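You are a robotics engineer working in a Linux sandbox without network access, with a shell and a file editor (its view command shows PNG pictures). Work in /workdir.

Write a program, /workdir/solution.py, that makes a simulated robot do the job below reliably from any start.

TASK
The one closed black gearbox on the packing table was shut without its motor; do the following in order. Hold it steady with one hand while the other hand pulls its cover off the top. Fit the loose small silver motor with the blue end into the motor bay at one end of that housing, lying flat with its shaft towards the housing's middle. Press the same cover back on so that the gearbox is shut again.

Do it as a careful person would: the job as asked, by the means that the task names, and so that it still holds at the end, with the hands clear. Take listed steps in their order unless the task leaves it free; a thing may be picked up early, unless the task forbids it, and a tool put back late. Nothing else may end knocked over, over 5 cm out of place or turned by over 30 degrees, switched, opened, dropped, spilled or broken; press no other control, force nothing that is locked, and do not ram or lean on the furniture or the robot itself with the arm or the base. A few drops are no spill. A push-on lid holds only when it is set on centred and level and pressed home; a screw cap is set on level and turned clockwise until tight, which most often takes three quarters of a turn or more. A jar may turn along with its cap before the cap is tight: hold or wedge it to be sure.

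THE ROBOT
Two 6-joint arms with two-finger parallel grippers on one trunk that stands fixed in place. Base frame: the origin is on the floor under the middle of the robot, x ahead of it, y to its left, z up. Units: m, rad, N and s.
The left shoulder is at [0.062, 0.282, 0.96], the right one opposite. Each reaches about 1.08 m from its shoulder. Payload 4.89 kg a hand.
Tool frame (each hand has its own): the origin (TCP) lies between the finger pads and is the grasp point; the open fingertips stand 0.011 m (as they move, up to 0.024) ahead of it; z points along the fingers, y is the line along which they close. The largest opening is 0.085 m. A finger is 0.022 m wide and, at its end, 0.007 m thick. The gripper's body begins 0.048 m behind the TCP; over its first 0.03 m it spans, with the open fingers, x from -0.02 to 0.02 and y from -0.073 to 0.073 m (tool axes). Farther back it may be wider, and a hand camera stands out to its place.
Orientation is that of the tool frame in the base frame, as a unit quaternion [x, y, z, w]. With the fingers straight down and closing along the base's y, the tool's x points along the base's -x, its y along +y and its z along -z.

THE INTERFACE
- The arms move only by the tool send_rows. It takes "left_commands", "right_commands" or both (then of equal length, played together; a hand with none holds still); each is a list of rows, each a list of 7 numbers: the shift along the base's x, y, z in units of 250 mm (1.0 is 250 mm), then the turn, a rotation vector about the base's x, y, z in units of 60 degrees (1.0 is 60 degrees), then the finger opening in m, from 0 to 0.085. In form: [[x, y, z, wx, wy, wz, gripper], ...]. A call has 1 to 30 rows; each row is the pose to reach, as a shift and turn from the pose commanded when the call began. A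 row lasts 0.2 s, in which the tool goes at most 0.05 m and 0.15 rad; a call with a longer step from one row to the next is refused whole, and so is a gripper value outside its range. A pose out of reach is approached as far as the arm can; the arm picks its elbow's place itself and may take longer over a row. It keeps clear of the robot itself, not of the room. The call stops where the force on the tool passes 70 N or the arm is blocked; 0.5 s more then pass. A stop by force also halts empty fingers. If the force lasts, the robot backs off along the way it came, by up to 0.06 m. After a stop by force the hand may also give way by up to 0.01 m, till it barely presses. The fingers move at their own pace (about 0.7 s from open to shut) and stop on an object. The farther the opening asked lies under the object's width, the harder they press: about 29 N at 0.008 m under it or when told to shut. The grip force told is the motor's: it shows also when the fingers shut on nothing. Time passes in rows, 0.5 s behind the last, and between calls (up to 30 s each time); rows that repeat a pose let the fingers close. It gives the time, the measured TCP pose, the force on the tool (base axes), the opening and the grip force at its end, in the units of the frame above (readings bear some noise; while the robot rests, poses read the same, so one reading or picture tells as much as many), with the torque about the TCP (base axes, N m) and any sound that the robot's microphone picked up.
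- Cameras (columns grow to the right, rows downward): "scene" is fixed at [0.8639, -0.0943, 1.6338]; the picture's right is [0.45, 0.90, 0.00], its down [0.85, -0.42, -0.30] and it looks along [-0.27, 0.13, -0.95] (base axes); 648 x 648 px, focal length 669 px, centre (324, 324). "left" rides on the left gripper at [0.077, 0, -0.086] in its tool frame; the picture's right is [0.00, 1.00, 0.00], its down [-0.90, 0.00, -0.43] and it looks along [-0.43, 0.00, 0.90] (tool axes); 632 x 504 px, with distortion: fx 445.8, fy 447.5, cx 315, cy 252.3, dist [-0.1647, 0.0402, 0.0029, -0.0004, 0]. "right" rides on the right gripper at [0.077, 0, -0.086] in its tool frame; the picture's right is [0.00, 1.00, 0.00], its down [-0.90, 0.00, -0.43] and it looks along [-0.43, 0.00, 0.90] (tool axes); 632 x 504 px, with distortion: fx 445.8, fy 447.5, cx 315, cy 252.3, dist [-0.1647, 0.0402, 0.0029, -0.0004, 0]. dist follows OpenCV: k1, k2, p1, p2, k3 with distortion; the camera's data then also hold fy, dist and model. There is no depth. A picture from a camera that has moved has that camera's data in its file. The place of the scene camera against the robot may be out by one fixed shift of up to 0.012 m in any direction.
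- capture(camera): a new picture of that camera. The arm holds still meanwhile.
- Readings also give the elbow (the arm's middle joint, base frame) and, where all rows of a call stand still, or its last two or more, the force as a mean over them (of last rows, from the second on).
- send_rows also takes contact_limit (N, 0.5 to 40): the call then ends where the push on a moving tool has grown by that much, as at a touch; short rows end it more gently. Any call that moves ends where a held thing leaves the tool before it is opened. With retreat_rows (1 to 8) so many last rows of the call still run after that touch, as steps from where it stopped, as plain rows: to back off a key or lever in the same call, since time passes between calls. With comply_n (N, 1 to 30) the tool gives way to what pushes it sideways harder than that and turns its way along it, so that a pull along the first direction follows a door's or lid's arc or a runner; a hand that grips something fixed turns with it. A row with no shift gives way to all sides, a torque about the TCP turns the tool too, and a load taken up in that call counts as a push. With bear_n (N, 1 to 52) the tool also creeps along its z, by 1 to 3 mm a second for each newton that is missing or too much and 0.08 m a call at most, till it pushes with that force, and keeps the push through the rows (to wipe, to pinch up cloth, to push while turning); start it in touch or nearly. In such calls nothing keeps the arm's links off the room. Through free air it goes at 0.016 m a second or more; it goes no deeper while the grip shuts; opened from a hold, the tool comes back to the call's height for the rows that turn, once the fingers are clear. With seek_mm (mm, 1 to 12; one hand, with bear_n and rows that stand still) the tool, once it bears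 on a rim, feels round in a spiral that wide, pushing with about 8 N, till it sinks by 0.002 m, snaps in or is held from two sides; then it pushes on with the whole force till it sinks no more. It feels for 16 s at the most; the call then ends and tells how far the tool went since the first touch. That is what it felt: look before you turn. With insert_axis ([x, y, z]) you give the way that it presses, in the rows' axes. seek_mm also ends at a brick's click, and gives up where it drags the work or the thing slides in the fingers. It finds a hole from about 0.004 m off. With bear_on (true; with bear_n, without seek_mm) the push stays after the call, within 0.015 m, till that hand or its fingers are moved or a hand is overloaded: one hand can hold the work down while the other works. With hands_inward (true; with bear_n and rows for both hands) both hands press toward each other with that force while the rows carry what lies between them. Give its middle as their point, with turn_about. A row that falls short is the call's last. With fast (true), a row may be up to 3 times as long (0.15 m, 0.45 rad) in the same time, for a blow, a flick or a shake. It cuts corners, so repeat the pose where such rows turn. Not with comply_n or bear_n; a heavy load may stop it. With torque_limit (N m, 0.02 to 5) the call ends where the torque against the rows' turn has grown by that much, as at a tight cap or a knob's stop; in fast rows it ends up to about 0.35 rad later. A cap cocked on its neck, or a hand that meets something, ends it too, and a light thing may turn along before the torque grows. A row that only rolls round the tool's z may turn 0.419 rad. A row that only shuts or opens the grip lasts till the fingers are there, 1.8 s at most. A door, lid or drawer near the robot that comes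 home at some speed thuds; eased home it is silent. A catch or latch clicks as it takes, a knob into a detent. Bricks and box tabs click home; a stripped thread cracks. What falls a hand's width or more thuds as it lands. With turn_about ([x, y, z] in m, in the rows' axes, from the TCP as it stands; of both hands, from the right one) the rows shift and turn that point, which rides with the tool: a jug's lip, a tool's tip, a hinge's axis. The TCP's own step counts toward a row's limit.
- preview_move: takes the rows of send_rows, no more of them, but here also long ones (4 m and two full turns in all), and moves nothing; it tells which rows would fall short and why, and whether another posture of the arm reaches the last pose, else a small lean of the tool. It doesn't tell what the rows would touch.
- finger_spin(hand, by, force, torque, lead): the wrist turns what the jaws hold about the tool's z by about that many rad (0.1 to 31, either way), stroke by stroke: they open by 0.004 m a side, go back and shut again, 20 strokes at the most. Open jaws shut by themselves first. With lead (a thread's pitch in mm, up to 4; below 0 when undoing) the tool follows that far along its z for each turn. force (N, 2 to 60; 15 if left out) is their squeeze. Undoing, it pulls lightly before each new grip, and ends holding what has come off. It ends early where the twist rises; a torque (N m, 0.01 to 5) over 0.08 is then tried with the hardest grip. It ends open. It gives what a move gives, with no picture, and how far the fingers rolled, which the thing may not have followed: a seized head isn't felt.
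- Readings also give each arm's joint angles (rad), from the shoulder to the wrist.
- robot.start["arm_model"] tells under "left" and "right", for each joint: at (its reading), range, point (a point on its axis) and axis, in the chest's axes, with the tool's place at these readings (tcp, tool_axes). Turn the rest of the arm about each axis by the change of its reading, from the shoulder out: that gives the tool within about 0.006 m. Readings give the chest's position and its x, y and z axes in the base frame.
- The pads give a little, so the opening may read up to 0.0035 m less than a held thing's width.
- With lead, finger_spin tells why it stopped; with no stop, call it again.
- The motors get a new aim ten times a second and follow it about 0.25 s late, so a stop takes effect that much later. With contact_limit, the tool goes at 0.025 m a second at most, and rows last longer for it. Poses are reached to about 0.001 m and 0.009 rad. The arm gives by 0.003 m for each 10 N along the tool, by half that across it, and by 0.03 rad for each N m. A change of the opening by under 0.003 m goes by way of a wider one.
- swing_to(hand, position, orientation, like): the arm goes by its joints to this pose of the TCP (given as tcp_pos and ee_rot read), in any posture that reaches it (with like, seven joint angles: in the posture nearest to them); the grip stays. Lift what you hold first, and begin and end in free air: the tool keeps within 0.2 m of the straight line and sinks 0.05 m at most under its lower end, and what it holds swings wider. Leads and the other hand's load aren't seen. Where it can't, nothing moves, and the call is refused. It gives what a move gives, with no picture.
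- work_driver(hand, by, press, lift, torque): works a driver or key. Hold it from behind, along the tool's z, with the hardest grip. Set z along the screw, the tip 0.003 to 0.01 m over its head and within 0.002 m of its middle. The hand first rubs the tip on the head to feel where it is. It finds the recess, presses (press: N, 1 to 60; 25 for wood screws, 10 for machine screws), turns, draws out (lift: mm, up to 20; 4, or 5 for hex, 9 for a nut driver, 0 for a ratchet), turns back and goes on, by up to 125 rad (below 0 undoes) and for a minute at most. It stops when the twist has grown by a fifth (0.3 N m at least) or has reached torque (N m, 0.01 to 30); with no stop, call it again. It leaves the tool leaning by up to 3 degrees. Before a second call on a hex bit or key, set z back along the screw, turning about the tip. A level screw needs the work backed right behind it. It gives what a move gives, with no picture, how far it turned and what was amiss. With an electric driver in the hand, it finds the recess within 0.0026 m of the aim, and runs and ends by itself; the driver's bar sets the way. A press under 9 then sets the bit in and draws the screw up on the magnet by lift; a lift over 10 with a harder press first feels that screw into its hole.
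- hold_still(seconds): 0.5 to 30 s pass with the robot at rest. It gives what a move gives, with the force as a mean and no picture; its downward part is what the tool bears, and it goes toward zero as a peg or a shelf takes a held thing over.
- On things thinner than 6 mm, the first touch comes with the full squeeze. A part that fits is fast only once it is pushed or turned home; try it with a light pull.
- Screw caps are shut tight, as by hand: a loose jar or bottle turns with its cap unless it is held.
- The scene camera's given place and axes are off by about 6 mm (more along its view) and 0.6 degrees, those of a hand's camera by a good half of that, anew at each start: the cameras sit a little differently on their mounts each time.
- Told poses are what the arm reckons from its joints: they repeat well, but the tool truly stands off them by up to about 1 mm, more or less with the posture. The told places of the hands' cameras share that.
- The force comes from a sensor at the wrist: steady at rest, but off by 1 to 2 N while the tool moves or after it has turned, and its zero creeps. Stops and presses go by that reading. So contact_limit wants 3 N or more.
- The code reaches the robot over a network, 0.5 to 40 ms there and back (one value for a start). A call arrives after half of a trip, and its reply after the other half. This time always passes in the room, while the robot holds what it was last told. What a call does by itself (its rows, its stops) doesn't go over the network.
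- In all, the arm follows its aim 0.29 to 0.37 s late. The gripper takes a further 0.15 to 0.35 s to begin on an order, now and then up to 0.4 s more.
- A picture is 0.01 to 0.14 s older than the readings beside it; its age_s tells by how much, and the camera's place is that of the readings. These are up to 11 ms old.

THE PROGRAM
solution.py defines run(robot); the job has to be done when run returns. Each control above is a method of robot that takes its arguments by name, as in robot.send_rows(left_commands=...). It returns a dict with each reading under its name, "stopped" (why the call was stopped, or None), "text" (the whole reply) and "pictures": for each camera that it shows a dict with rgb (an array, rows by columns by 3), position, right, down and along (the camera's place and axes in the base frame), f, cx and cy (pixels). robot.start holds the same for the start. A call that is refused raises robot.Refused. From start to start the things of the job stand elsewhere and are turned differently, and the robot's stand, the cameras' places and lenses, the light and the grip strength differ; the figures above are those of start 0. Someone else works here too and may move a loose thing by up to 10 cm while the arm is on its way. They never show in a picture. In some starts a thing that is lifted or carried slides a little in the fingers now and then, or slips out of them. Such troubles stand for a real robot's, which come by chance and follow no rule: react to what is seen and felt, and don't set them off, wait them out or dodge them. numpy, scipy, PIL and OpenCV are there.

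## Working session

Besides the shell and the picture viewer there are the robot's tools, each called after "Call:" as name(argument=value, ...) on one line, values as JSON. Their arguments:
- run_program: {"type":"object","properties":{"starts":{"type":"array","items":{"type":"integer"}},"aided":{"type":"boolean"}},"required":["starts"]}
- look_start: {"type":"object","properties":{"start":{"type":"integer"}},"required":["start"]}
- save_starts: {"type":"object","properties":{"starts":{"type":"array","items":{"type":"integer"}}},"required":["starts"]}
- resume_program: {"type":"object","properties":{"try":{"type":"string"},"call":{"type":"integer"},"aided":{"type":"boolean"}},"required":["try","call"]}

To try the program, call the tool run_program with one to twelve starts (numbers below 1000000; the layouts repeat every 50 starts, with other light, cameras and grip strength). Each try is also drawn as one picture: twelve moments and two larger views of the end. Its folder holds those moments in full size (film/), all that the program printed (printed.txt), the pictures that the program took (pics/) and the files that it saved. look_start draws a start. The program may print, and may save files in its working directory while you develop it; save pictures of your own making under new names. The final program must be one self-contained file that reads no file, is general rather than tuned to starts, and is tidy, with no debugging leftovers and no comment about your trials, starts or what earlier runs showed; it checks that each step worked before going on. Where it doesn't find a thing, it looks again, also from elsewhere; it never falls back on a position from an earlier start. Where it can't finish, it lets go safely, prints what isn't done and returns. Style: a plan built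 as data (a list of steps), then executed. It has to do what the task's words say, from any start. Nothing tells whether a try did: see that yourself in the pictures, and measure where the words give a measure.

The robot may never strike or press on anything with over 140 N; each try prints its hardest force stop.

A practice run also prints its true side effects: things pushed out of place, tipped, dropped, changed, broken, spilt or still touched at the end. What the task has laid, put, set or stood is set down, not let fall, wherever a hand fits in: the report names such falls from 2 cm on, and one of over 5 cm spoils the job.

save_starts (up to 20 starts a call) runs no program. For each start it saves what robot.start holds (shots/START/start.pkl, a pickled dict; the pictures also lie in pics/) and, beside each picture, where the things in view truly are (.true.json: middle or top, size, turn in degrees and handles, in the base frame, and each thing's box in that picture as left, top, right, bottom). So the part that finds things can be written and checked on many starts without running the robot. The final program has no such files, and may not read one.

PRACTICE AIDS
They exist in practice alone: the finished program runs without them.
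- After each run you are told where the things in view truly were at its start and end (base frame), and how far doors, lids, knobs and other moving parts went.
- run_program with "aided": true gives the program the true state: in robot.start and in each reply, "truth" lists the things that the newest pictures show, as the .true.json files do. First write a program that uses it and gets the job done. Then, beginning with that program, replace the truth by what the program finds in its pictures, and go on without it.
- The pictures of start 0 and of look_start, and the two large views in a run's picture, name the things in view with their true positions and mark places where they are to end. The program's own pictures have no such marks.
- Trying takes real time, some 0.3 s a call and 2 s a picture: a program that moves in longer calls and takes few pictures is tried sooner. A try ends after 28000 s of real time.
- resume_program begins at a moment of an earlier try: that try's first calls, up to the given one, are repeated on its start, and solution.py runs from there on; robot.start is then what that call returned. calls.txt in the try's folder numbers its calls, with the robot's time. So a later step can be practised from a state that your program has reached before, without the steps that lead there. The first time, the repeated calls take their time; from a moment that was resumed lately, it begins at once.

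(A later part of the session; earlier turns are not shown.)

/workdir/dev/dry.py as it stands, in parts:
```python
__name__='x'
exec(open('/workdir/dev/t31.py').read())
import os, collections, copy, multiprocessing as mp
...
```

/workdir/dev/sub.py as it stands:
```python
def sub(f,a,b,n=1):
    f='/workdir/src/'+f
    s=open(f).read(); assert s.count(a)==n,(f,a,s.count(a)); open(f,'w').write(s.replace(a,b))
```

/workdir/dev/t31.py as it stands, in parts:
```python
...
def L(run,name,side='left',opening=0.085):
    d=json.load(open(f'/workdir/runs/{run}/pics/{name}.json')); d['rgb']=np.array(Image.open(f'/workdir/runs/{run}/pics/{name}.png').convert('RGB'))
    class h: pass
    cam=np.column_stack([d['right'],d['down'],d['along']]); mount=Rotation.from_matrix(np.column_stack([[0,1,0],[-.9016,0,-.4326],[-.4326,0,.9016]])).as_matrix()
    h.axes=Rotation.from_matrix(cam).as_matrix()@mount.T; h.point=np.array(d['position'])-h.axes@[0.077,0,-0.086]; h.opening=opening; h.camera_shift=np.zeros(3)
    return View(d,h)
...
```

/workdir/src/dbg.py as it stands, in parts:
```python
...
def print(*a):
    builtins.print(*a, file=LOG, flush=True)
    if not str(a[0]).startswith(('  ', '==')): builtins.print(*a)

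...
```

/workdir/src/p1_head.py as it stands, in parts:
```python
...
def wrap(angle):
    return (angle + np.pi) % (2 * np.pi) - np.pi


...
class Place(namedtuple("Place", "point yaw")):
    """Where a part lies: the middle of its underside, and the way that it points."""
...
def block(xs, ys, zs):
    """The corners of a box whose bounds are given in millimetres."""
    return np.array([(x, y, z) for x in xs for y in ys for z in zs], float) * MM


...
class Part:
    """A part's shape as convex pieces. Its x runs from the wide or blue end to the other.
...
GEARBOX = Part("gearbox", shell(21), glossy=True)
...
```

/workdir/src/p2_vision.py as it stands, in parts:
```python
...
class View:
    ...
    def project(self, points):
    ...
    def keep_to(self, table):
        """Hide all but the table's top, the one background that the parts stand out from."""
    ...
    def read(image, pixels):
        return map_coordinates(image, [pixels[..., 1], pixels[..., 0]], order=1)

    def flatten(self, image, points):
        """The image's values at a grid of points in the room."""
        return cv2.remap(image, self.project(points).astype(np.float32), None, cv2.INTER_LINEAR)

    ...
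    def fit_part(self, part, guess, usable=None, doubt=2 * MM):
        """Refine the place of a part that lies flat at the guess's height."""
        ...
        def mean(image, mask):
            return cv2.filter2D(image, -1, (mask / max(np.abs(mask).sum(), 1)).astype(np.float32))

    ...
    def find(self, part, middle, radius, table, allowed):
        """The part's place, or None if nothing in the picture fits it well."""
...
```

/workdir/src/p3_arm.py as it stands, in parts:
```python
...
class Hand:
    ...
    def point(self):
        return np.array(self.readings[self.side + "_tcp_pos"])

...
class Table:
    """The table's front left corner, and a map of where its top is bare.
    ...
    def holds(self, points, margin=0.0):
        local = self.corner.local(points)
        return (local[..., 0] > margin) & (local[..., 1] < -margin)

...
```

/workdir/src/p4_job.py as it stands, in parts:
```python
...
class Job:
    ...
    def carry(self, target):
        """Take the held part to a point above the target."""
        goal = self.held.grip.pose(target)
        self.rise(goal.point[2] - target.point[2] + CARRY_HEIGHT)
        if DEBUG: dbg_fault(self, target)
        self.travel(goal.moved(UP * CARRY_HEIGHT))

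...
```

View /tmp/a.png

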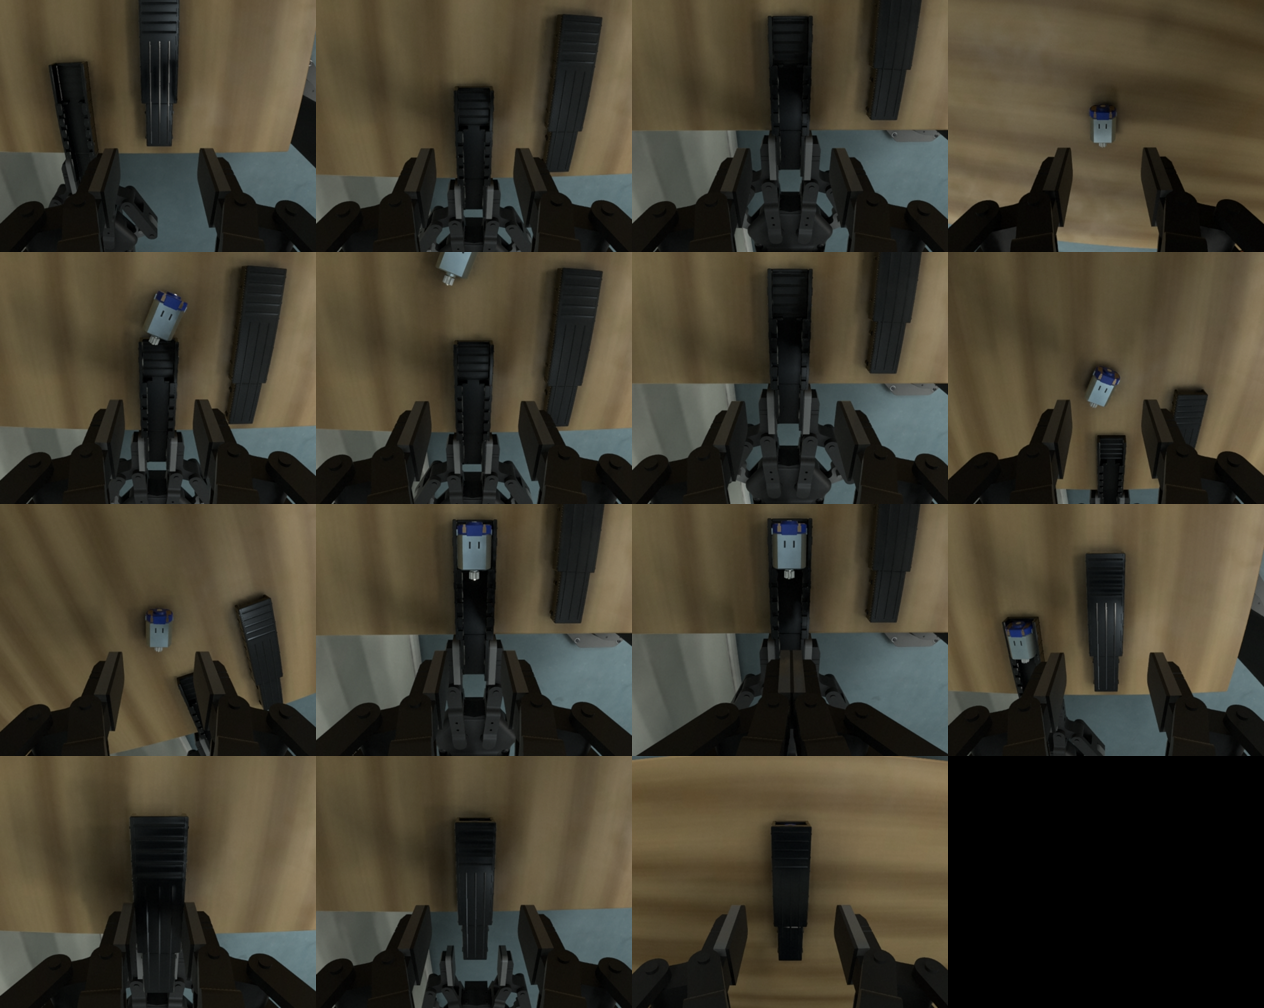

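View /tmp/b.png

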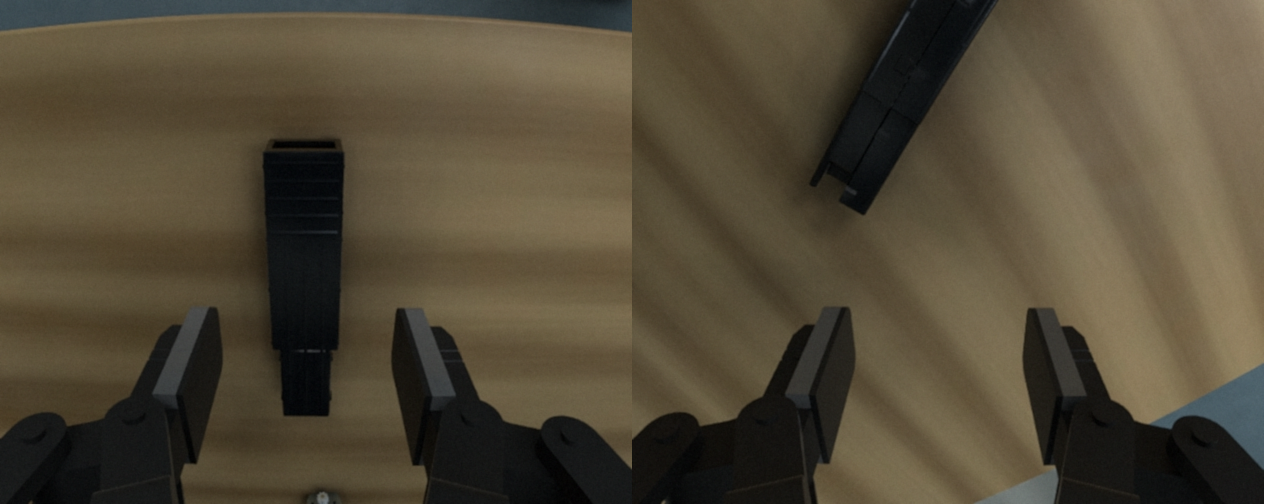

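```bash
cd /workdir; cat src/p1_head.py src/p2_vision.py
```

```text
"""Open the closed gearbox, fit the loose motor, and press the cover back on.

The two halves of the gearbox are flush and only a centimetre high, so fingers
coming from above cannot hold one half without the other. The right hand
therefore lets the narrow end stand out over the table's side edge, where the
left hand holds the housing like a vise. The right hand does the work and at
last puts the gearbox back where it stood.
"""
from collections import namedtuple
from itertools import islice

import cv2
import numpy as np
from scipy.ndimage import gaussian_filter1d, map_coordinates
from scipy.spatial.transform import Rotation

MM = 0.001
UP = np.array([0.0, 0.0, 1.0])


class Trouble(Exception):
    """A step did not go as planned."""


# ---------------------------------------------------------------- geometry

def unit(vector):
    return vector / np.linalg.norm(vector)


def heading(angle):
    return np.array([np.cos(angle), np.sin(angle), 0.0])


def wrap(angle):
    return (angle + np.pi) % (2 * np.pi) - np.pi


def turn(rotation_vector):
    return Rotation.from_rotvec(rotation_vector).as_matrix()


def turn_between(start, end):
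    return Rotation.from_matrix(end @ start.T).as_rotvec()


def frame(z, y):
    return np.column_stack([np.cross(y, z), y, z])


def aim(yaw, tilt=0.0):
    """Tool axes: fingers down, leaning by tilt towards yaw, where the camera looks."""
    ahead = heading(yaw)
    return frame(ahead * np.sin(tilt) - UP * np.cos(tilt), np.cross(UP, ahead))


class Place(namedtuple("Place", "point yaw")):
    """Where a part lies: the middle of its underside, and the way that it points."""

    def at(self, along=0.0, across=0.0, up=0.0):
        return self.carry(np.array([along, across, up]))

    def carry(self, points):
        return self.point + points @ turn(UP * self.yaw).T

    def local(self, points):
        return (points - self.point) @ turn(UP * self.yaw)

    def shifted(self, along=0.0, across=0.0, up=0.0):
        return Place(self.at(along, across, up), self.yaw)

    def distance(self, other):
        return np.linalg.norm((self.point - other.point)[:2])


# ---------------------------------------------------------------- the parts

WIDE, NARROW, MOTOR_WIDTH = 0.026, 0.020, 0.0195


def block(xs, ys, zs):
    """The corners of a box whose bounds are given in millimetres."""
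    return np.array([(x, y, z) for x in xs for y in ys for z in zs], float) * MM


def barrel(xs, radius, middle, flat):
    """A lying cylinder, cut flat at the given distance above and below its axis."""
    angles = np.linspace(0, 2 * np.pi, 36, endpoint=False)
    return np.array([(x, radius * np.cos(a), middle + np.clip(radius * np.sin(a), -flat, flat))
                     for x in xs for a in angles]) * MM


def shell(height):
    """The gearbox's outline: a wide part with the motor bay, then a narrow part."""
    return [block((-57, 20), (-13, 13), (0, height)), block((20, 57), (-10, 10), (0, height))]


class Part:
    """A part's shape as convex pieces. Its x runs from the wide or blue end to the other.

    The face is what stands out in a picture: of a glossy part whose sides mirror the table,
    only the top.
    """

    def __init__(self, name, pieces, glossy):
        self.name, self.pieces = name, pieces
        self.corners = np.vstack(pieces)
        self.height = self.corners[:, 2].max()
        self.face = [piece[piece[:, 2] > 0] for piece in pieces] if glossy else pieces

    def near(self, place, points, margin):
        """Which points lie, seen from above, within a margin of the part at this place."""
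        bounds = self.corners.max(axis=0)[:2] + margin
        return np.all(np.abs(place.local(points)[..., :2]) < bounds, axis=-1)


GEARBOX = Part("gearbox", shell(21), glossy=True)
HOUSING = Part("housing", shell(11), glossy=True)
COVER = Part("cover", shell(10), glossy=True)
MOTOR = Part("motor", [barrel((-12.4, 12.4), 9.8, 7.5, 7.7), barrel((12, 19.5), 3.3, 7.5, 3.3)],
             glossy=False)
BLUE_END = barrel((-12.4, -6.5), 9.5, 7.5, 7.5)
CAN = barrel((-6.5, 12.4), 9.5, 7.5, 7.5)


# ---------------------------------------------------------------- vision

def tip_reach(opening):
    """How far the fingertips stand ahead of the tool's origin."""
    return np.interp(opening, [0.0, 0.03, 0.045, 0.06, 0.075, 0.085],
                     [0.0237, 0.0237, 0.0223, 0.0195, 0.015, 0.011])


def finger_pads(opening):
    gap, tip = opening / 2 / MM, tip_reach(opening) / MM
    return [block((-11, 11), (side * gap, side * (gap + 7)), (tip - 37, tip)) for side in (-1, 1)]


def finger_shapes(opening):
    """Generous outlines of both fingers with their links, in the tool frame."""
    gap, tip = opening / 2 / MM, tip_reach(opening) / MM
    shapes = []
    for side in (-1, 1):
        shapes.append(block((-12, 12), (side * (gap - 1), side * (gap + 16)), (tip - 40, tip + 1)))
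        shapes.append(block((-20, 20), (side * (gap + 3), side * (gap + 50)), (-60, tip - 30)))
    return shapes


class View:
    """A picture, its camera, and how much each pixel looks like bare table or like blue."""

    def __init__(self, picture, hand=None):
        self.position = np.array(picture["position"], float)
        axes = np.column_stack([picture["right"], picture["down"], picture["along"]])
        self.axes = Rotation.from_matrix(axes).as_matrix()
        self.focal = np.array([picture["f"], picture.get("fy", picture["f"])])
        self.centre = np.array([picture["cx"], picture["cy"]])
        self.distortion = picture.get("dist", (0, 0, 0, 0, 0))
        self.rgb = np.asarray(picture["rgb"])
        smooth = cv2.GaussianBlur(self.rgb.astype(np.float32), (0, 0), 0.7) + 4
        red, green, blue = cv2.split(smooth)
        warmth = np.log(red / blue)
        lit = red > 0.5 * np.percentile(red, 90)
        wood = lit & (warmth > np.percentile(warmth[lit], 92) - 0.15)
        tone = red - 0.62 * np.exp(np.median(warmth[wood])) * blue
        self.wood = np.clip(tone / np.median(tone[wood]), -0.2, 1.5).astype(np.float32)
        self.tint = np.clip(1 + (warmth - np.median(warmth[wood])) / 0.35, 0, 1.2)
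        self.blue = np.clip((np.log(blue / np.maximum(red, green)) - 0.2) / 0.3, 0, 1)
        self.seen = np.ones(red.shape, np.float32)
        if hand is not None:
            self.position += hand.axes @ hand.camera_shift
            for shape in finger_shapes(hand.opening):
                self.hide(hand.point + shape @ hand.axes.T)

    def project(self, points):
        local = (points - self.position) @ self.axes
        x, y = np.moveaxis(local[..., :2] / np.maximum(local[..., 2:], 1e-3), -1, 0)
        k1, k2, p1, p2, k3 = self.distortion
        r = np.minimum(x * x + y * y, 2.0)
        radial = 1 + r * (k1 + r * (k2 + r * k3))
        bent = np.stack([x * radial + 2 * p1 * x * y + p2 * (r + 2 * x * x),
                         y * radial + 2 * p2 * x * y + p1 * (r + 2 * y * y)], -1)
        return bent * self.focal + self.centre

    def hull(self, points):
        return cv2.convexHull(self.project(points).astype(np.float32))

    def hide(self, points):
        cv2.fillConvexPoly(self.seen, np.round(self.hull(points)).astype(np.int32), 0)

    def keep_to(self, table):
        """Hide all but the table's top, the one background that the parts stand out from."""
        rows, columns = np.indices(self.seen.shape, np.float32)
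        (fx, fy), (cx, cy) = self.focal, self.centre
        matrix = np.array([[fx, 0, cx], [0, fy, cy], [0, 0, 1]])
        rays = cv2.undistortPoints(np.dstack([columns, rows]).reshape(-1, 1, 2), matrix,
                                   np.array(self.distortion, float))
        rays = np.dstack([rays.reshape(*rows.shape, 2), np.ones(rows.shape)]) @ self.axes.T
        lengths = (table.corner.point[2] - self.position[2]) / np.minimum(rays[..., 2:], -1e-3)
        self.seen *= table.holds(self.position + rays * lengths, 2 * MM)
        return self

    @staticmethod
    def read(image, pixels):
        return map_coordinates(image, [pixels[..., 1], pixels[..., 0]], order=1)

    def flatten(self, image, points):
        """The image's values at a grid of points in the room."""
        return cv2.remap(image, self.project(points).astype(np.float32), None, cv2.INTER_LINEAR)

    def cue(self, part):
        """Silver stands out from the table by its tint alone, black also by its darkness."""
        return self.tint if part is MOTOR else self.wood

    def outline(self, pieces):
        """Points on the silhouette of convex pieces, with outward normals in the picture."""
        hulls = [self.hull(piece) for piece in pieces]
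        points, normals = [], []
        for piece in pieces:
            pixels = self.project(piece).astype(np.float32)
            ring = cv2.convexHull(pixels, returnPoints=False)[:, 0]
            lengths = np.linalg.norm(pixels[np.roll(ring, -1)] - pixels[ring], axis=1)
            ends = np.cumsum(lengths)
            for mark in np.arange(0.5, ends[-1], 2.0):
                edge = np.searchsorted(ends, mark)
                a, b = ring[edge], ring[(edge + 1) % len(ring)]
                point = piece[b] + (piece[a] - piece[b]) * (ends[edge] - mark) / lengths[edge]
                dx, dy = (pixels[b] - pixels[a]) / lengths[edge]
                points.append(point)
                normals.append((dy, -dx))
        points, normals = np.array(points), np.array(normals)
        probes = self.project(points) + 2.5 * normals
        keep = [all(cv2.pointPolygonTest(hull, tuple(probe), False) < 0 for hull in hulls)
                for probe in probes]
        return points[keep], normals[keep]

    def edges(self, image, pixels, normals, reach):
        """Along each normal, the offset and strength of the best step from part to table."""
        steps = np.arange(-reach - 2, reach + 2.01, 0.5)
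        lines = pixels[:, None] + normals[:, None] * steps[:, None]
        slope = gaussian_filter1d(self.read(image, lines), 1.6, order=1, mode="nearest")
        best = 4 + np.argmax((slope * np.exp(-0.5 * (steps / reach) ** 2))[:, 4:-4], axis=1)
        before, peak, after = (slope[np.arange(len(best)), best + k] for k in (-1, 0, 1))
        fine = np.clip((before - after) / np.minimum(2 * (before - 2 * peak + after), -1e-6), -1, 1)
        visible = self.read(self.seen, lines).min(axis=1) > 0.99
        return steps[best] + 0.5 * fine, np.clip(peak / 0.05, 0, 1) ** 2, visible

    def fit(self, image, pieces, placed, start, spread, reaches, usable=None):
        """Move the pieces until their silhouette lies on the picture's edges.

        placed(points, values) puts model points into the room. Returns the values, the
        share of the visible silhouette that lies on an edge, and the share that is visible.
        """
        values, spread = np.array(start, float), np.array(spread, float)
        for reach in reaches:
            origin = placed(np.zeros(3), values)
            axes = placed(np.eye(3), values) - origin
            points, normals = self.outline([placed(piece, values) for piece in pieces])
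            points = (points - origin) @ axes.T
            if usable is not None:
                points, normals = points[usable(points)], normals[usable(points)]
            pixels = self.project(placed(points, values))
            offsets, strength, visible = self.edges(image, pixels, normals, reach)
            moves = [self.project(placed(points, values + nudge)) - pixels
                     for nudge in np.diag(spread) * 1e-3]
            slopes = np.column_stack([(move * normals).sum(1) * 1e3 for move in moves])
            change = np.zeros(len(values))
            for _ in range(4):
                misfit = offsets - slopes @ change
                weights = strength * visible / (1 + (misfit / (0.4 * reach)) ** 2)
                normal = slopes.T * weights
                change = np.linalg.solve(normal @ slopes + np.eye(len(values)), normal @ offsets)
            values += change * spread
        on_edge = (np.abs(misfit) < 1.5) & (strength > 0.3) & visible
        return values, on_edge.sum() / max(visible.sum(), 1), visible.mean()

    def fit_part(self, part, guess, usable=None, doubt=2 * MM):
        """Refine the place of a part that lies flat at the guess's height."""
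        def placed(points, values):
            return Place(np.array([values[0], values[1], guess.point[2]]), values[2]).carry(points)

        scale = self.focal[0] / np.linalg.norm(guess.point - self.position)
        wide = max(2.5, doubt * scale)
        (x, y, yaw), match, share = self.fit(
            self.cue(part), part.face, placed, [*guess.point[:2], guess.yaw], [0.01, 0.01, 0.3],
            [wide, wide, max(2.5, wide / 2), 2.5, 2.5], usable)
        return Place(np.array([x, y, guess.point[2]]), yaw), match, share

    def matches(self, part, middle, radius, cell, allowed):
        """Places near middle where the part's shape fits a top view of the table, best first."""
        size = int((part.pieces[1][:, 0].max() + 0.02 + 2 * part.height) / cell)
        span = np.arange(-size - int(radius / cell), size + int(radius / cell) + 1) * cell
        grid = middle + np.stack([*np.meshgrid(span, span), np.zeros((len(span),) * 2)], -1)
        seen = self.flatten(self.seen, grid)
        bare = (np.clip(2 * self.flatten(self.cue(part), grid) - 0.5, 0, 1) - 0.5) * seen
        blue = self.flatten(self.blue, grid) * seen
        eye = self.position - middle

        def stencil(pieces, yaw):
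            image = np.zeros((2 * size + 1,) * 2, np.uint8)
            for piece in pieces:
                rays = piece @ turn(UP * yaw).T - eye
                corners = ((eye - rays * eye[2] / rays[:, 2:])[:, :2] / cell + size) * 16
                cv2.fillConvexPoly(image, cv2.convexHull(corners.astype(np.int32)), 1, shift=4)
            return image

        def mean(image, mask):
            return cv2.filter2D(image, -1, (mask / max(np.abs(mask).sum(), 1)).astype(np.float32))

        best, best_yaw = np.full(bare.shape, -9.0), np.zeros(bare.shape)
        for yaw in np.radians(np.arange(0, 360, 7.5)):
            inside = stencil(part.pieces, yaw)
            gap = cv2.distanceTransform(1 - inside, cv2.DIST_L2, 5) * cell
            around = (gap > cell) & (gap < 0.004 + 2 * cell)
            score = 2 * mean(bare, around - inside.astype(float))
            if part is MOTOR:
                end = stencil([BLUE_END], yaw)
                if heading(yaw) @ eye > 0:
                    end &= 1 - stencil([CAN], yaw)
                score += 0.5 * (mean(blue, end) - mean(blue, inside - end))
            best_yaw[score > best] = yaw
            best = np.maximum(best, score)
        best[~allowed(grid) | (np.linalg.norm(grid - middle, axis=-1) > radius)] = -9
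        while best.max() > 0.3:
            row, column = np.unravel_index(np.argmax(best), best.shape)
            yield Place(grid[row, column], best_yaw[row, column]), best[row, column]
            cv2.circle(best, (int(column), int(row)), int(0.03 / cell), -9, -1)

    def shows_blue(self, place):
        middle = BLUE_END.mean(axis=0)
        pixels = self.project(place.carry(0.85 * BLUE_END + 0.15 * middle))
        return self.read(self.blue, pixels).mean() > 0.1

    def blue_spot(self, middle, radius, allowed):
        """Where the motor's blue end is, however the motor lies, or None."""
        span = np.arange(-radius, radius, MM)
        grid = middle + np.stack([*np.meshgrid(span, span), np.full((len(span),) * 2, 0.012)], -1)
        blue = cv2.GaussianBlur(self.flatten(self.blue * self.seen, grid), (0, 0), 4)
        blue *= allowed(grid)
        if DEBUG: print('   blue', blue.max().round(2), grid[np.unravel_index(np.argmax(blue), blue.shape)])
        if blue.max() < 0.15:
            return None
        return grid[np.unravel_index(np.argmax(blue), blue.shape)] - UP * 0.012

    def find(self, part, middle, radius, table, allowed):
        """The part's place, or None if nothing in the picture fits it well."""
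        def fit_on_table(guess):
            doubt = 2 * MM if part is MOTOR else 4 * MM
            return self.fit_part(part, guess, lambda at: table.holds(guess.carry(at), 4 * MM), doubt)

        self.keep_to(table)
        for rough, _ in islice(self.matches(part, middle, radius, 2.5 * MM, allowed), 3):
            for guess, likeness in self.matches(part, rough.point, 0.012, 1.0 * MM, allowed):
                if part is MOTOR:
                    place, match, share = fit_on_table(guess)
                    good = likeness > 0.8 and share > 0.5 and self.shows_blue(place)
                else:
                    fits = fit_on_table(guess), fit_on_table(Place(guess.point, guess.yaw + np.pi))
                    place, match, share = max(fits, key=lambda fit: fit[1])
                    good = match > 0.8 and share > 0.65
                if DEBUG: print('   cand', part.name, place.point.round(4), round(np.degrees(place.yaw), 1), 'like %.2f %.2f match %.2f share %.2f' % (_, likeness, match, share), good)
                if good and allowed(place.point[None]):
                    return place
        return None

    def fit_wide_end(self, part, guess):
        """The place of a gearbox half by its wide part alone, and how well that matches."""
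        return self.fit_part(part, guess, lambda points: points[:, 0] < 0.01, 4 * MM)[:2]

    def fit_held(self, part, hand, offset):
        """Where a gearbox half truly hangs in an upright hand that took it at this offset.

        Returns the tool's offset and tilt against the part, and how well that matches.
        """
        def placed(points, values):
            hanging = points @ turn((0, values[3], values[4])).T + values[:3]
            return hand.point + (hanging - offset) @ aim(0.0) @ hand.axes.T

        values, match, _ = self.fit(self.wood, part.face, placed, np.zeros(5),
                                    [0.01, 0.001, 0.005, 0.2, 0.02], [40, 25, 12, 6, 3, 3],
                                    lambda points: points[:, 0] < -0.015)
        if DEBUG: print('   held', (values * [1000, 1000, 1000, 57.3, 57.3]).round(1), round(match, 2))
        return (offset - values[:3] * (1, 0, 1)) @ turn((0, values[3], 0)), values[3], match

    def camera_error(self, hand):
        """How far the camera sits off its nominal mount, from where the finger pads appear."""
        gap, tip = hand.opening / 2, tip_reach(hand.opening)

        def placed(points, shift):
            return hand.point + (points - shift) @ hand.axes.T

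        def usable(points):
            x, y, z = points.T
            inner = np.abs(y) < gap + 0.2 * MM
            at_tip = z > tip - 0.2 * MM
            return np.where(at_tip, np.where(inner, np.abs(x) < 7 * MM, np.abs(y) < gap + 5 * MM),
                            inner & (np.abs(z - tip + 14 * MM) < 10 * MM))

        shift, match, _ = self.fit(self.wood, finger_pads(hand.opening), placed, np.zeros(3),
                                   [0.01] * 3, [40, 25, 12, 6, 3, 3], usable)
        return shift, match
```

```bash
cd /workdir && cat src/p3_arm.py; cat src/dbg.py; cat dev/t31.py dev/off.py
```

```text
# ---------------------------------------------------------------- arms

SHOULDERS = {"left": np.array([0.06, 0.42, 0.96]), "right": np.array([0.06, -0.42, 0.96])}
UPPER_ARM, FOREARM, WRIST_OFFSET, WRIST_LINK, HAND_LENGTH = 0.425, 0.3922, 0.1333, 0.0997, 0.242
JOINTS_LOW = np.array([-2.9, -1.6, 0.12, -1.1, -2.9, -2.98])
JOINTS_HIGH = np.array([2.9, 1.9, 2.85, 4.7, 2.9, 2.98])
CAMERA_BEHIND = 0.077


def joint_angles(side, point, axes, flip=1):
    """The six joint angles for a tool pose with the elbow up, or None if out of reach."""
    mirror = np.array([1.0, 1.0 if side == "left" else -1.0, 1.0])
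    x, z = axes[:, 0] * mirror, axes[:, 2] * mirror
    wrist = (point - SHOULDERS[side]) * mirror - HAND_LENGTH * z
    pan = np.arctan2(-wrist[1], wrist[0]) - np.arcsin(min(1, WRIST_OFFSET / np.hypot(*wrist[:2])))
    outward = heading(-pan)
    normal = np.cross(UP, outward)
    link = flip * unit(np.cross(z, normal))
    reach, rise = (wrist - WRIST_LINK * link) @ np.column_stack([outward, UP])
    cosine = (reach ** 2 + rise ** 2 - UPPER_ARM ** 2 - FOREARM ** 2) / (2 * UPPER_ARM * FOREARM)
    if abs(cosine) > 1:
        return None
    elbow = np.arccos(cosine)
    droop = np.arctan2(FOREARM * np.sin(elbow), UPPER_ARM + FOREARM * cosine)
    lift = np.arctan2(reach, rise) - droop
    pitch = wrap(lift + elbow - np.arctan2(-link[2], link @ outward) - 1.8) + 1.8
    angles = np.array([pan, lift, elbow, pitch, flip * np.arccos(np.clip(-z @ normal, -1, 1)),
                       np.arctan2(x @ np.cross(z, link), -x @ link)])
    return angles if np.all((angles > JOINTS_LOW) & (angles < JOINTS_HIGH)) else None


def hand_spheres(opening):
    """Spheres (x, y, z, radius) in the tool frame that enclose the hand and its camera."""
    gap, tip = opening / 2 / MM, tip_reach(opening) / MM
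    spheres = [(0, 0, z, 42) for z in (-85, -110, -135, -160)]
    spheres += [(0, 0, z, 62) for z in (-205, -245)]
    for side in (-1, 1):
        spheres += [(x, side * (gap + 3.5), tip - 5, 5.5) for x in (-7, 0, 7)]
        spheres += [(0, side * (gap + 5), tip - 18, 12), (0, side * (gap + 10), tip - 42, 18),
                    (0, side * (gap / 2 + 38), -60, 19), (80, side * 8, -96, 23)]
        spheres += [(-42, side * 13, z, 16) for z in (-88, -106)]
    return np.array(spheres) * MM


class Pose(namedtuple("Pose", "point yaw tilt")):
    """A pose of the working hand, whose fingers always close along a level line."""

    @property
    def axes(self):
        return aim(self.yaw, self.tilt)

    @property
    def joints(self):
        return joint_angles("right", self.point, self.axes)

    def moved(self, shift):
        return self._replace(point=self.point + shift)

    def backed(self, distance):
        return self.moved(-distance * self.axes[:, 2])

    def line_to(self, goal):
        """Poses on the way to the goal, turning the way round that the wrist can."""
        short = wrap(goal.yaw - self.yaw)
        for swing in (short, short - np.sign(short) * 2 * np.pi):
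            shift, lean = goal.point - self.point, goal.tilt - self.tilt
            count = int(max(np.linalg.norm(shift) / 0.03, np.hypot(swing, lean) / 0.12)) + 1
            poses = [Pose(self.point + t * shift, self.yaw + t * swing, self.tilt + t * lean)
                     for t in np.arange(1, count + 1) / count]
            joints = [pose.joints for pose in poses]
            if all(q is not None for q in joints) and np.all(np.abs(np.diff(joints, axis=0)) < 0.8):
                return poses
        return None


class Grip(namedtuple("Grip", "twist tilt along tips contact opening")):
    """How a part is held: the hand's twist and tilt against it, the place along it, the
    heights of the fingertips and of the contact over its underside, and the opening before."""

    def pose(self, place):
        yaw, slope, rise = place.yaw + self.twist, np.tan(self.tilt), self.contact - self.tips
        far = min(rise / max(slope, 1e-6), 0.022 / np.cos(self.tilt) - rise * slope)
        corner = place.at(self.along, up=self.tips) - heading(yaw) * (far - rise * slope) / 2
        return Pose(corner - aim(yaw, self.tilt) @ (0.011, 0, tip_reach(0)), yaw, self.tilt)


class Hand:
    """One arm: its readings, the pose that it was last told, and its moves."""

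    def __init__(self, robot, side, readings):
        self.robot, self.side, self.readings = robot, side, readings
        self.camera_shift = np.zeros(3)
        self.told = (self.point, self.axes)
        self.grip = min(self.opening, 0.085)
        self.view = None

    @property
    def point(self):
        return np.array(self.readings[self.side + "_tcp_pos"])

    @property
    def axes(self):
        return Rotation.from_quat(self.readings[self.side + "_ee_rot"]).as_matrix()

    @property
    def opening(self):
        return self.readings[self.side + "_gripper_width"]

    @property
    def force(self):
        return np.array(self.readings[self.side + "_ft_force"])

    @property
    def pose(self):
        point, axes = self.told
        yaw = np.arctan2(-axes[0, 1], axes[1, 1])
        return Pose(point, yaw, np.arctan2(axes[:, 2] @ heading(yaw), -axes[2, 2]))

    def follow(self, path, **limits):
        """Go through (point, axes) pairs. Returns whether the arm stopped on the way."""
        for first in range(0, len(path), 30):
            chunk = path[first:first + 30]
            rows = [[*((point - self.told[0]) / 0.25),
                     *(turn_between(self.told[1], axes) / (np.pi / 3)), self.grip]
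                    for point, axes in chunk]
            reply = self.robot.send_rows(**{self.side + "_commands": rows}, **limits)
            self.readings.update(reply)
            if DEBUG: dbg_reply(self, reply)
            if reply["stopped"] or "out of reach" in reply["text"]:
                self.told = (self.point, self.axes)
                return True
            self.told = chunk[-1]
        return False

    def move(self, point, axes=None, step=0.03, rest=1, **limits):
        """Go straight to a pose. Returns whether the arm stopped on the way."""
        start, start_axes = self.told
        twist = np.zeros(3) if axes is None else turn_between(start_axes, axes)
        count = int(max(np.linalg.norm(point - start) / step, np.linalg.norm(twist) / 0.12)) + 1
        path = [(start + t * (point - start), turn(t * twist) @ start_axes)
                for t in np.arange(1, count + 1) / count]
        return self.follow(path + path[-1:] * rest, **limits)

    def shift(self, vector, **options):
        return self.move(self.told[0] + vector, **options)

    def go(self, point, axes=None, step=0.03):
        """Go straight through free air."""
        if self.move(point, axes, step) or np.linalg.norm(self.point - point) > 0.008:
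            raise Trouble(f"the {self.side} hand was stopped on its way")

    def settle(self, point, axes):
        """Go to a pose through free air, and correct what the servos leave over."""
        self.go(point, axes, step=0.015)
        for _ in range(3):
            if np.linalg.norm(self.point - point) < 0.5 * MM:
                break
            self.told = (self.point, self.axes)
            self.move(point, axes, rest=2)

    def feel(self, vector):
        """Creep along the vector. Returns whether something was touched."""
        return self.shift(vector, step=1.0 * MM, rest=0, contact_limit=4)

    def wipe(self, vector):
        """Move along the vector while the fingertips press lightly on what they touch."""
        self.shift(np.zeros(3), rest=4, bear_n=5)
        self.shift(vector, step=0.004, bear_n=5)
        self.told = (self.point, self.axes)

        """Open or shut the fingers and wait for them. Returns the opening reached."""
        self.grip = opening
        for _ in range(4):
            before = self.opening
            self.follow([self.told] * 3)
            if abs(self.opening - opening) < 1.5 * MM:
                break
            if self.readings[self.side + "_grasp_force"] > 15 and self.opening <= before + MM:
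                break
        return self.opening

    def swing(self, point, axes, angles):
        """Go by the joints to a pose, in the posture nearest to the given angles."""
        reply = self.robot.swing_to(hand=self.side, position=list(point),
                                    orientation=list(Rotation.from_matrix(axes).as_quat()),
                                    like=list(np.insert(angles, 2, 0.0)))
        self.readings.update(reply)
        self.told = (self.point, self.axes)
        if reply["stopped"] or np.linalg.norm(self.point - point) > 0.01:
            raise Trouble(f"the {self.side} arm could not change its posture")

    def picture(self):
        reply = self.robot.capture(camera=self.side)
        self.readings.update(reply)
        if DEBUG: dbg_picture(self, reply)
        return reply["pictures"][self.side]

    def look(self):
        self.view = View(self.picture(), self)
        return self.view


# ---------------------------------------------------------------- the table

class Table:
    """The table's front left corner, and a map of where its top is bare.

    The corner's x runs from the front edge to the back, its y out over the left edge.
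    """

    CELL = 0.003
    ORIGIN = np.array([0.0, -0.9])
    TALLEST = 0.32       # what stands on the table is taken to be this high
    JUT = 0.018          # and to jut out this far over its foot, as handles do

    def __init__(self, view, height):
        x, y = np.meshgrid(np.arange(0, 1.5, self.CELL), np.arange(0, 1.8, self.CELL))
        self.grid = np.stack([x + self.ORIGIN[0], y + self.ORIGIN[1], np.full(x.shape, height)], -1)
        self.bare = np.zeros(x.shape, bool)
        self.distances = None
        self.corner = self.find_corner(view).shifted(up=height)
        self.add(view)

    def surface(self, view):
        """Where the view shows bare table, and where it shows something else."""
        seen = view.flatten(view.seen, self.grid) > 0.99
        wood = np.minimum(*(view.flatten(cue, self.grid) for cue in (view.wood, view.tint))) > 0.4
        return seen & wood, seen & ~wood

    def find_corner(self, view):
        bare, other = self.surface(view)
        bare = cv2.morphologyEx(bare.astype(np.uint8), cv2.MORPH_OPEN, np.ones((5, 5), np.uint8))
        count, labels, stats, _ = cv2.connectedComponentsWithStats(bare)
        if count < 2 or not other.any():
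            raise Trouble("the table is not in view")
        top = labels == 1 + np.argmax(stats[1:, cv2.CC_STAT_AREA])
        rim = self.grid[top & (cv2.dilate(other.astype(np.uint8), np.ones((3, 3), np.uint8)) > 0)]

        def edges(yaw):
            depth, across, _ = (rim @ turn(UP * yaw)).T
            front = depth < np.percentile(depth, 1) + 0.005
            side = across > np.percentile(across, 99) - 0.005
            return front.sum(), side.sum(), np.median(depth[front]), np.median(across[side])

        yaw = max(np.radians(np.arange(-10, 80, 0.25)), key=lambda angle: sum(edges(angle)[:2]))
        on_front, on_side, depth, across = edges(yaw)
        if min(on_front, on_side) * self.CELL < 0.15:
            raise Trouble("the table's front and left edges are not both in view")
        return Place(turn(UP * yaw) @ (depth, across, 0.0), yaw)

    def add(self, view):
        """Enter a view into the map. Whatever is large and not seen to be bare may be tall."""
        self.bare |= self.surface(view)[0]
        taken = (~self.bare & self.holds(self.grid, 0.025)).astype(np.uint8)
        patch = (self.grid[:31, :31] - self.grid[15, 15]) @ turn(UP * self.corner.yaw)
        square = (np.abs(patch).max(axis=-1) < 0.03).astype(np.uint8)
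        tall = cv2.morphologyEx(taken, cv2.MORPH_OPEN, square)
        self.distances = cv2.distanceTransform(1 - tall, cv2.DIST_L2, 5) * self.CELL

    def holds(self, points, margin=0.0):
        local = self.corner.local(points)
        return (local[..., 0] > margin) & (local[..., 1] < -margin)

    def room(self, points):
        """The level distance from each point to the nearest tall thing."""
        return View.read(self.distances, (points[..., :2] - self.ORIGIN) / self.CELL)

    def clearance(self, centres, radii):
        """The gap between spheres and the tall things."""
        heights = centres[:, 2] - self.corner.point[2]
        beside = np.maximum(self.room(centres) - np.clip(heights / 2, 0, self.JUT), 0)
        return np.min(np.hypot(beside, np.maximum(heights - self.TALLEST, 0)) - radii)

    def bare_spot(self, near):
        """The middle of a hand's breadth of bare table close to the given point."""
        free = cv2.distanceTransform(self.bare.astype(np.uint8), cv2.DIST_L2, 5) * self.CELL
        worth = 4 * np.minimum(free, 0.085) - np.linalg.norm(self.grid - near, axis=-1)
        return self.grid[np.unravel_index(np.argmax(worth), worth.shape)].copy()


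DEBUG = True
np.set_printoptions(precision=4, suppress=True, linewidth=200)
COUNT = [0]
def dbg_reply(hand, reply):
    for l in reply['text'].split('\n'):
        if not l.startswith(('time', 'left_', 'right_', 'chest', 'left joints', 'right joints')): print('   >>', reply['time'], hand.side, l.replace('the force on the tool changed by as much as was asked; the commanded pose now lies on the row', 'CONTACT')[:45 if 'was asked' in l else 220], hand.point, hand.opening)
def dbg_picture(hand, reply):
    import pickle
    COUNT[0] += 1
    pickle.dump({'pic': reply['pictures'][hand.side], 'shift': hand.camera_shift, 'side': hand.side, 'read': {k: v for k, v in hand.readings.items() if k not in ('pictures', 'arm_model')}}, open('p%02d.pkl' % COUNT[0], 'wb'))
    print('   picture', COUNT[0], hand.readings['time'])
def dbg_place(job, part, place, tag="place"):
    name = {'gearbox': 'closed gearbox', 'housing': 'closed gearbox', 'cover': 'gearbox cover', 'motor': 'toy motor'}[part.name]
    out = ''
    for t in job.right.readings.get('truth') or []:
        if t['name'] == name:
            true = Place(np.array(t['centre']), np.radians(t['yaw'])).shifted(-0.0043 if part is MOTOR else 0)
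            out = 'err %s %.1f tilt %s z %.3f' % ((true.local(place.point)[:2] * 1000).round(1), np.degrees(wrap(place.yaw - true.yaw)), t['tilt'], t['centre'][2])
    print('   ' + tag, part.name, place.point, round(np.degrees(place.yaw), 1), out)

import builtins
LOG = open('log.txt', 'w')
def print(*a):
    builtins.print(*a, file=LOG, flush=True)
    if not str(a[0]).startswith(('  ', '==')): builtins.print(*a)

CHAOS = {}
RNG = [None]
def dbg_truth(job, tag):
    job.right.picture()
    print('   TRUTH', tag, [(t['name'][-5:], t['centre'], t['yaw'], t['tilt'], t['foot_top_z']) for t in job.right.readings.get('truth') or [] if t['name'] in ('toy motor', 'gearbox cover', 'closed gearbox')])
def dbg_fault(job, target):
    name = job.held.part.name
    print('   carry', name)
    if RNG[0] is None: RNG[0] = np.random.default_rng(int(job.table.corner.point[0] * 1e9) % 100000)
    near = job.clamped and target.distance(job.places[HOUSING]) < 0.05
    key = name + ('_near' if near else '')
    if CHAOS.get(key, 0) <= 0 or RNG[0].random() < 0.2: return
    CHAOS[key] -= 1
    hand = job.right
    goal = job.held.grip.pose(target).moved(UP * CARRY_HEIGHT)
    poses = job.route(hand.pose, goal, hand.grip, True)
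    poses += poses[-1:] * 3
    k = len(poses) - int(RNG[0].integers(4, 8)) if near else int(RNG[0].integers(0, len(poses) - 3))
    poses, k = poses[:30], max(0, min(k, 27))
    rows = [[*((p.point - hand.told[0]) / 0.25), *(turn_between(hand.told[1], p.axes) / (np.pi / 3)), 0.0 if i < k else 0.04] for i, p in enumerate(poses)]
    hand.readings.update(hand.robot.send_rows(right_commands=rows))
    hand.told = (hand.point, hand.axes)
    hand.shift(UP * 0.02); hand.set_grip(0.0)
    dbg_truth(job, 'dropped %s row %d of %d' % (key, k, len(poses)))
    job.check_hold()

SKEW = {}
_grasp = Job.grasp
def dbg_grasp(self, part, grip, place, width=None):
    key = {id(CLOSING_GRIP): 'cover', id(FITTING_GRIP): 'motor'}.get(id(grip))
    if RNG[0] is None: RNG[0] = np.random.default_rng(int(self.table.corner.point[0] * 1e9) % 100000)
    if not key or SKEW.get(key, 0) <= 0: return _grasp(self, part, grip, place, width)
    SKEW[key] -= 1
    tilt = np.radians(RNG[0].uniform(7, 14)) * RNG[0].choice([-1, 1])
    along, up = RNG[0].uniform(-0.005, 0.005), RNG[0].uniform(0, 0.002)
    print('   SKEW', key, round(np.degrees(tilt), 1), round(along * 1000, 1), round(up * 1000, 1))
    class Skewed(Grip):
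        def pose(s, place):
            pose = Grip.pose(s, place)
            contact = pose.point + pose.axes @ (0, 0, 0.0237)
            return Pose(contact - aim(pose.yaw, tilt) @ (0, 0, 0.0237) + heading(pose.yaw) * along + UP * (up + (0.011 * abs(np.sin(tilt)) if key == 'cover' else 0)), pose.yaw, tilt)
    _grasp(self, part, Skewed(*grip), place, width)
    self.held = self.held._replace(grip=grip)
Job.grasp = dbg_grasp

def dbg_mislead(job):
    rng = np.random.default_rng(int(job.table.corner.point[0] * 1e9) % 100000)
    for part in (GEARBOX, MOTOR):
        for _ in range(100):
            p = job.places[part]
            q = Place(p.point + rng.uniform(0.04, 0.1) * heading(rng.uniform(0, 7)), p.yaw + rng.uniform(-0.5, 0.5))
            if job.elbow_room(part, q) > 0.02: break
        job.places[part] = q
        print('   SKEW misled', part.name, p.point, q.point)
exec(open('/workdir/dev/off.py').read())
from PIL import Image
def L(run,name,side='left',opening=0.085):
    d=json.load(open(f'/workdir/runs/{run}/pics/{name}.json')); d['rgb']=np.array(Image.open(f'/workdir/runs/{run}/pics/{name}.png').convert('RGB'))
    class h: pass
    cam=np.column_stack([d['right'],d['down'],d['along']]); mount=Rotation.from_matrix(np.column_stack([[0,1,0],[-.9016,0,-.4326],[-.4326,0,.9016]])).as_matrix()
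    h.axes=Rotation.from_matrix(cam).as_matrix()@mount.T; h.point=np.array(d['position'])-h.axes@[0.077,0,-0.086]; h.opening=opening; h.camera_shift=np.zeros(3)
    return View(d,h)
if __name__=='__main__':
    v=L('031_start4232','005_left'); t=Table(v,0.76); print(t.corner, t.corner.point@u, t.corner.point@vv)
    for k in range(3):
        spot=t.bare_spot(t.corner.at(0.13,-0.14-0.07*k)); print(spot,t.corner.local(spot),t.room(spot[None]))
    im=np.dstack([t.bare*255,(t.distances==0)*255,t.holds(t.grid)*120]).astype(np.uint8)
    cv2.imwrite('/workdir/dev/o.png',np.hstack([im,cv2.resize((np.clip(np.dstack([v.wood,v.tint,v.seen]),0,1)*255).astype(np.uint8),(750,600))]))
import pickle,json,time,sys,glob,re
import numpy as np
np.set_printoptions(precision=4,suppress=True,linewidth=200)
DEBUG=False
exec(''.join(open(f).read() for f in sorted(glob.glob('/workdir/src/p[1-4]_*.py'))))
u=unit(np.array([1.,1,0])); vv=unit(np.array([-1.,1,0]))
class H:
    def __init__(s,read,h,shift):
        s.point=np.array(read[h+'_tcp_pos']); s.axes=Rotation.from_quat(read[h+'_ee_rot']).as_matrix(); s.opening=read[h+'_gripper_width']; s.camera_shift=shift
def P(run,n):
    d=pickle.load(open(f'/workdir/runs/{run}/p{n:02d}.pkl','rb')); h=H(d['read'],d['side'],d['shift']); v=View(d['pic'],h); v.hand=h; v.read_=d['read']; return v
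class FR:
    def __init__(s,n=0): s.start=pickle.load(open(f'/workdir/shots/{n}/start.pkl','rb'))
def draw(v,pieces,sc=2,box=None,gam=0.6):
    im=(255*(v.rgb[:,:,::-1]/255.)**gam).astype(np.uint8)
    im=cv2.resize(im,None,fx=sc,fy=sc,interpolation=cv2.INTER_CUBIC)
    Q,N=v.outline(pieces); px=v.project(Q)
    for p in px: cv2.circle(im,tuple(int(round(x)) for x in (p+0.5)*sc-0.5),0,(0,255,0),-1)
    if box: c=(px.min(0)+px.max(0))/2*sc; return cv2.getRectSubPix(im,box,(float(int(c[0])),float(int(c[1]))))
    return im
```

```bash
cd /workdir && cat > dev/t34.py <<'EOF'
import sys; sys.argv=['x']
exec(open('/workdir/dev/t31.py').read().split("if __name__")[0])
run='032_start5111'
v=L(run,'054_right',opening=0.05)
t=Table(L(run,'005_left'),0.76)
TIP=Part('gearbox',[block((-57,20),(-10.5,10.5),(0,26)),block((20,57),(-10.5,10.5),(3,23))],glossy=False)
g=Place(np.array([0.636,0.053,0.76]),np.radians(68))
p,m,s=v.keep_to(t).fit_part(TIP,g,doubt=0.006); print(p,np.degrees(p.yaw),m,s)
xs,ys=np.meshgrid(np.arange(-0.025,0.025,0.0001),np.arange(0.0,0.07,0.0001))
ims=[]
for z in (0.023,0.003):
    grid=p.carry(np.stack([ys,xs,np.full(xs.shape,z)],-1))
    im=v.flatten(v.rgb,grid); im=(255*(im/255.)**0.5).astype(np.uint8)[:,:,::-1].copy()
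    for k in range(0,70,10): cv2.line(im,(0,k*10),(20,k*10),(0,255,0)); cv2.putText(im,str(k),(22,k*10+12),0,0.4,(0,255,0))
    for k in range(-20,25,5): cv2.line(im,(250+k*10,690),(250+k*10,700),(0,255,0)); cv2.putText(im,str(k),(245+k*10,685),0,0.4,(0,255,0))
    ims.append(im)
cv2.imwrite('/tmp/a.png',np.hstack(ims))
EOF
python3 dev/t34.py
```

```text
Place(point=array([0.6369, 0.055 , 0.76  ]), yaw=np.float64(1.178889250881274)) 67.54537858883627 0.9448529411764706 0.5811965811965812
```

View /tmp/a.png

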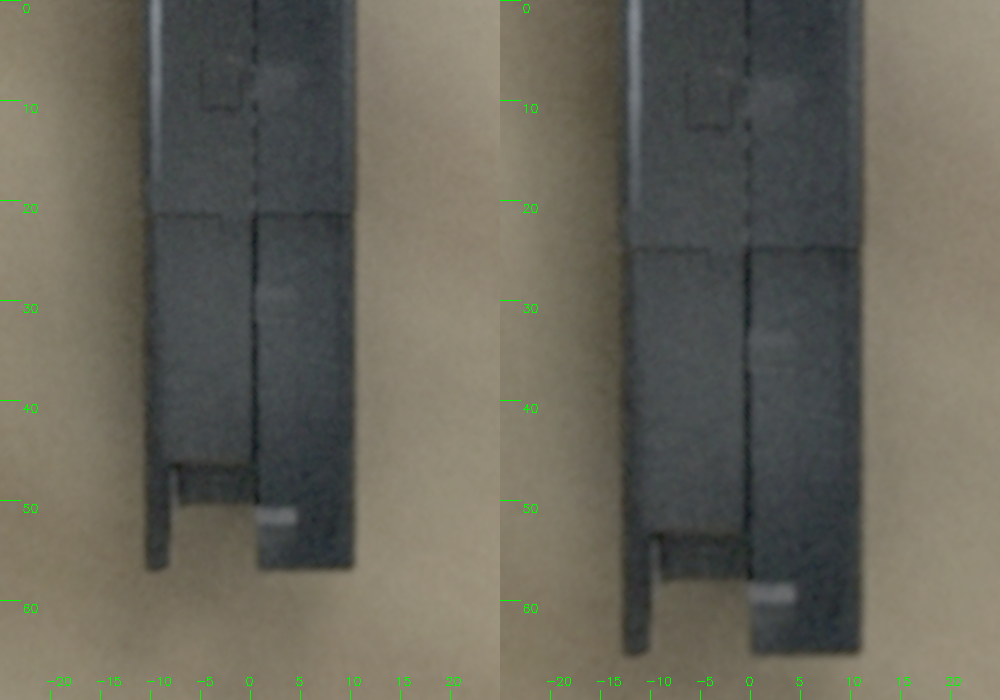

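```bash
cd /workdir && cat dev/sub.py && cat > /tmp/patch.py <<'EOF'
import sys; sys.path.insert(0,'/workdir/dev')
from sub import sub
sub('p1_head.py','''        self.height = self.corners[:, 2].max()
''','''        _, self.width, self.height = np.ptp(self.corners.clip(min=(-1, -1, 0)), axis=0)
''') if False else None
sub('p1_head.py','''        self.height = self.corners[:, 2].max()
''','''        self.width, self.height = np.ptp(self.corners[:, 1]), self.corners[:, 2].max()
''')
sub('p1_head.py','''MOTOR = Part("motor", [barrel''','''TIPPED = Part("tipped gearbox", [block((-57, 20), (-10.5, 10.5), (0, 26)),
                                 block((20, 57), (-10.5, 10.5), (0, 23))], glossy=True)
MOTOR = Part("motor", [barrel''')
sub('p2_vision.py','''    def blue_spot(self, middle, radius, allowed):''','''    def base_on_left(self, place):
        """How clearly a tipped gearbox has its base on the left (above 0) or on the right.

        The table shows through a notch in the housing's wall, at one end or the other.
        """
        def table_shows(end, side):
            notch = block(end * np.arange(51, 56), side * np.arange(2, 7), (23,))
            pixels = self.project(place.carry(notch))
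            return np.mean(self.read(self.wood * self.seen, pixels))

        return sum(table_shows(end, 1) - table_shows(end, -1) for end in (-1, 1))

    def blue_spot(self, middle, radius, allowed):''')
sub('p2_vision.py','''                    good = match > 0.8 and share > 0.65
''','''                    good = match > 0.8 and share > 0.65
                if part is TIPPED and self.base_on_left(place) < 0:
                    place = Place(place.point, place.yaw + np.pi)
''')
sub('p2_vision.py','''        """The part's place, or None if nothing in the picture fits it well."""
''','''        """The part's place, or None if nothing in the picture fits it well.

        A tipped gearbox is said to point the way that has its base on the left.
        """
''')
EOF
python3 /tmp/patch.py && cat > dev/t35.py <<'EOF'
import sys; sys.argv=['x']
exec(open('/workdir/dev/t31.py').read().split("if __name__")[0])
run='032_start5111'
t=Table(L(run,'005_left'),0.76)
g=np.array([0.637,0.055,0.76])
ok=lambda p: t.holds(p)
for n,o in [('054',.05),('058',.085),('061',.085),('063',.085),('066',.085),('068',.085),('071',.085)]:
    v=L(run,n+'_right',opening=o); t0=time.time()
    out=[]
    for part in (GEARBOX,TIPPED):
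        p=v.find(part,g,0.13,t,ok)
        out.append(None if p is None else (p.point.round(4),round(np.degrees(wrap(p.yaw)),1),round(v.base_on_left(p),2)))
    print(n,out,round(v.base_on_left(Place(g,np.radians(67.5))),2),round(time.time()-t0,1))
EOF
python3 dev/t35.py
```

```text
def sub(f,a,b,n=1):
    f='/workdir/src/'+f
    s=open(f).read(); assert s.count(a)==n,(f,a,s.count(a)); open(f,'w').write(s.replace(a,b))
054 [None, None] -0.43 2.9
058 [None, (array([0.6361, 0.0521, 0.76  ]), np.float64(-112.3), np.float32(0.67))] -0.48 1.7
061 [None, (array([0.6368, 0.0524, 0.76  ]), np.float64(-112.5), np.float32(0.74))] -0.64 1.7
063 [None, None] 0.0 0.3
066 [None, None] 0.0 0.4
068 [None, (array([0.6363, 0.0524, 0.76  ]), np.float64(-112.5), np.float32(0.63))] -0.48 1.8
071 [None, (array([0.6356, 0.0517, 0.76  ]), np.float64(-112.3), np.float32(0.4))] -0.37 1.7
```

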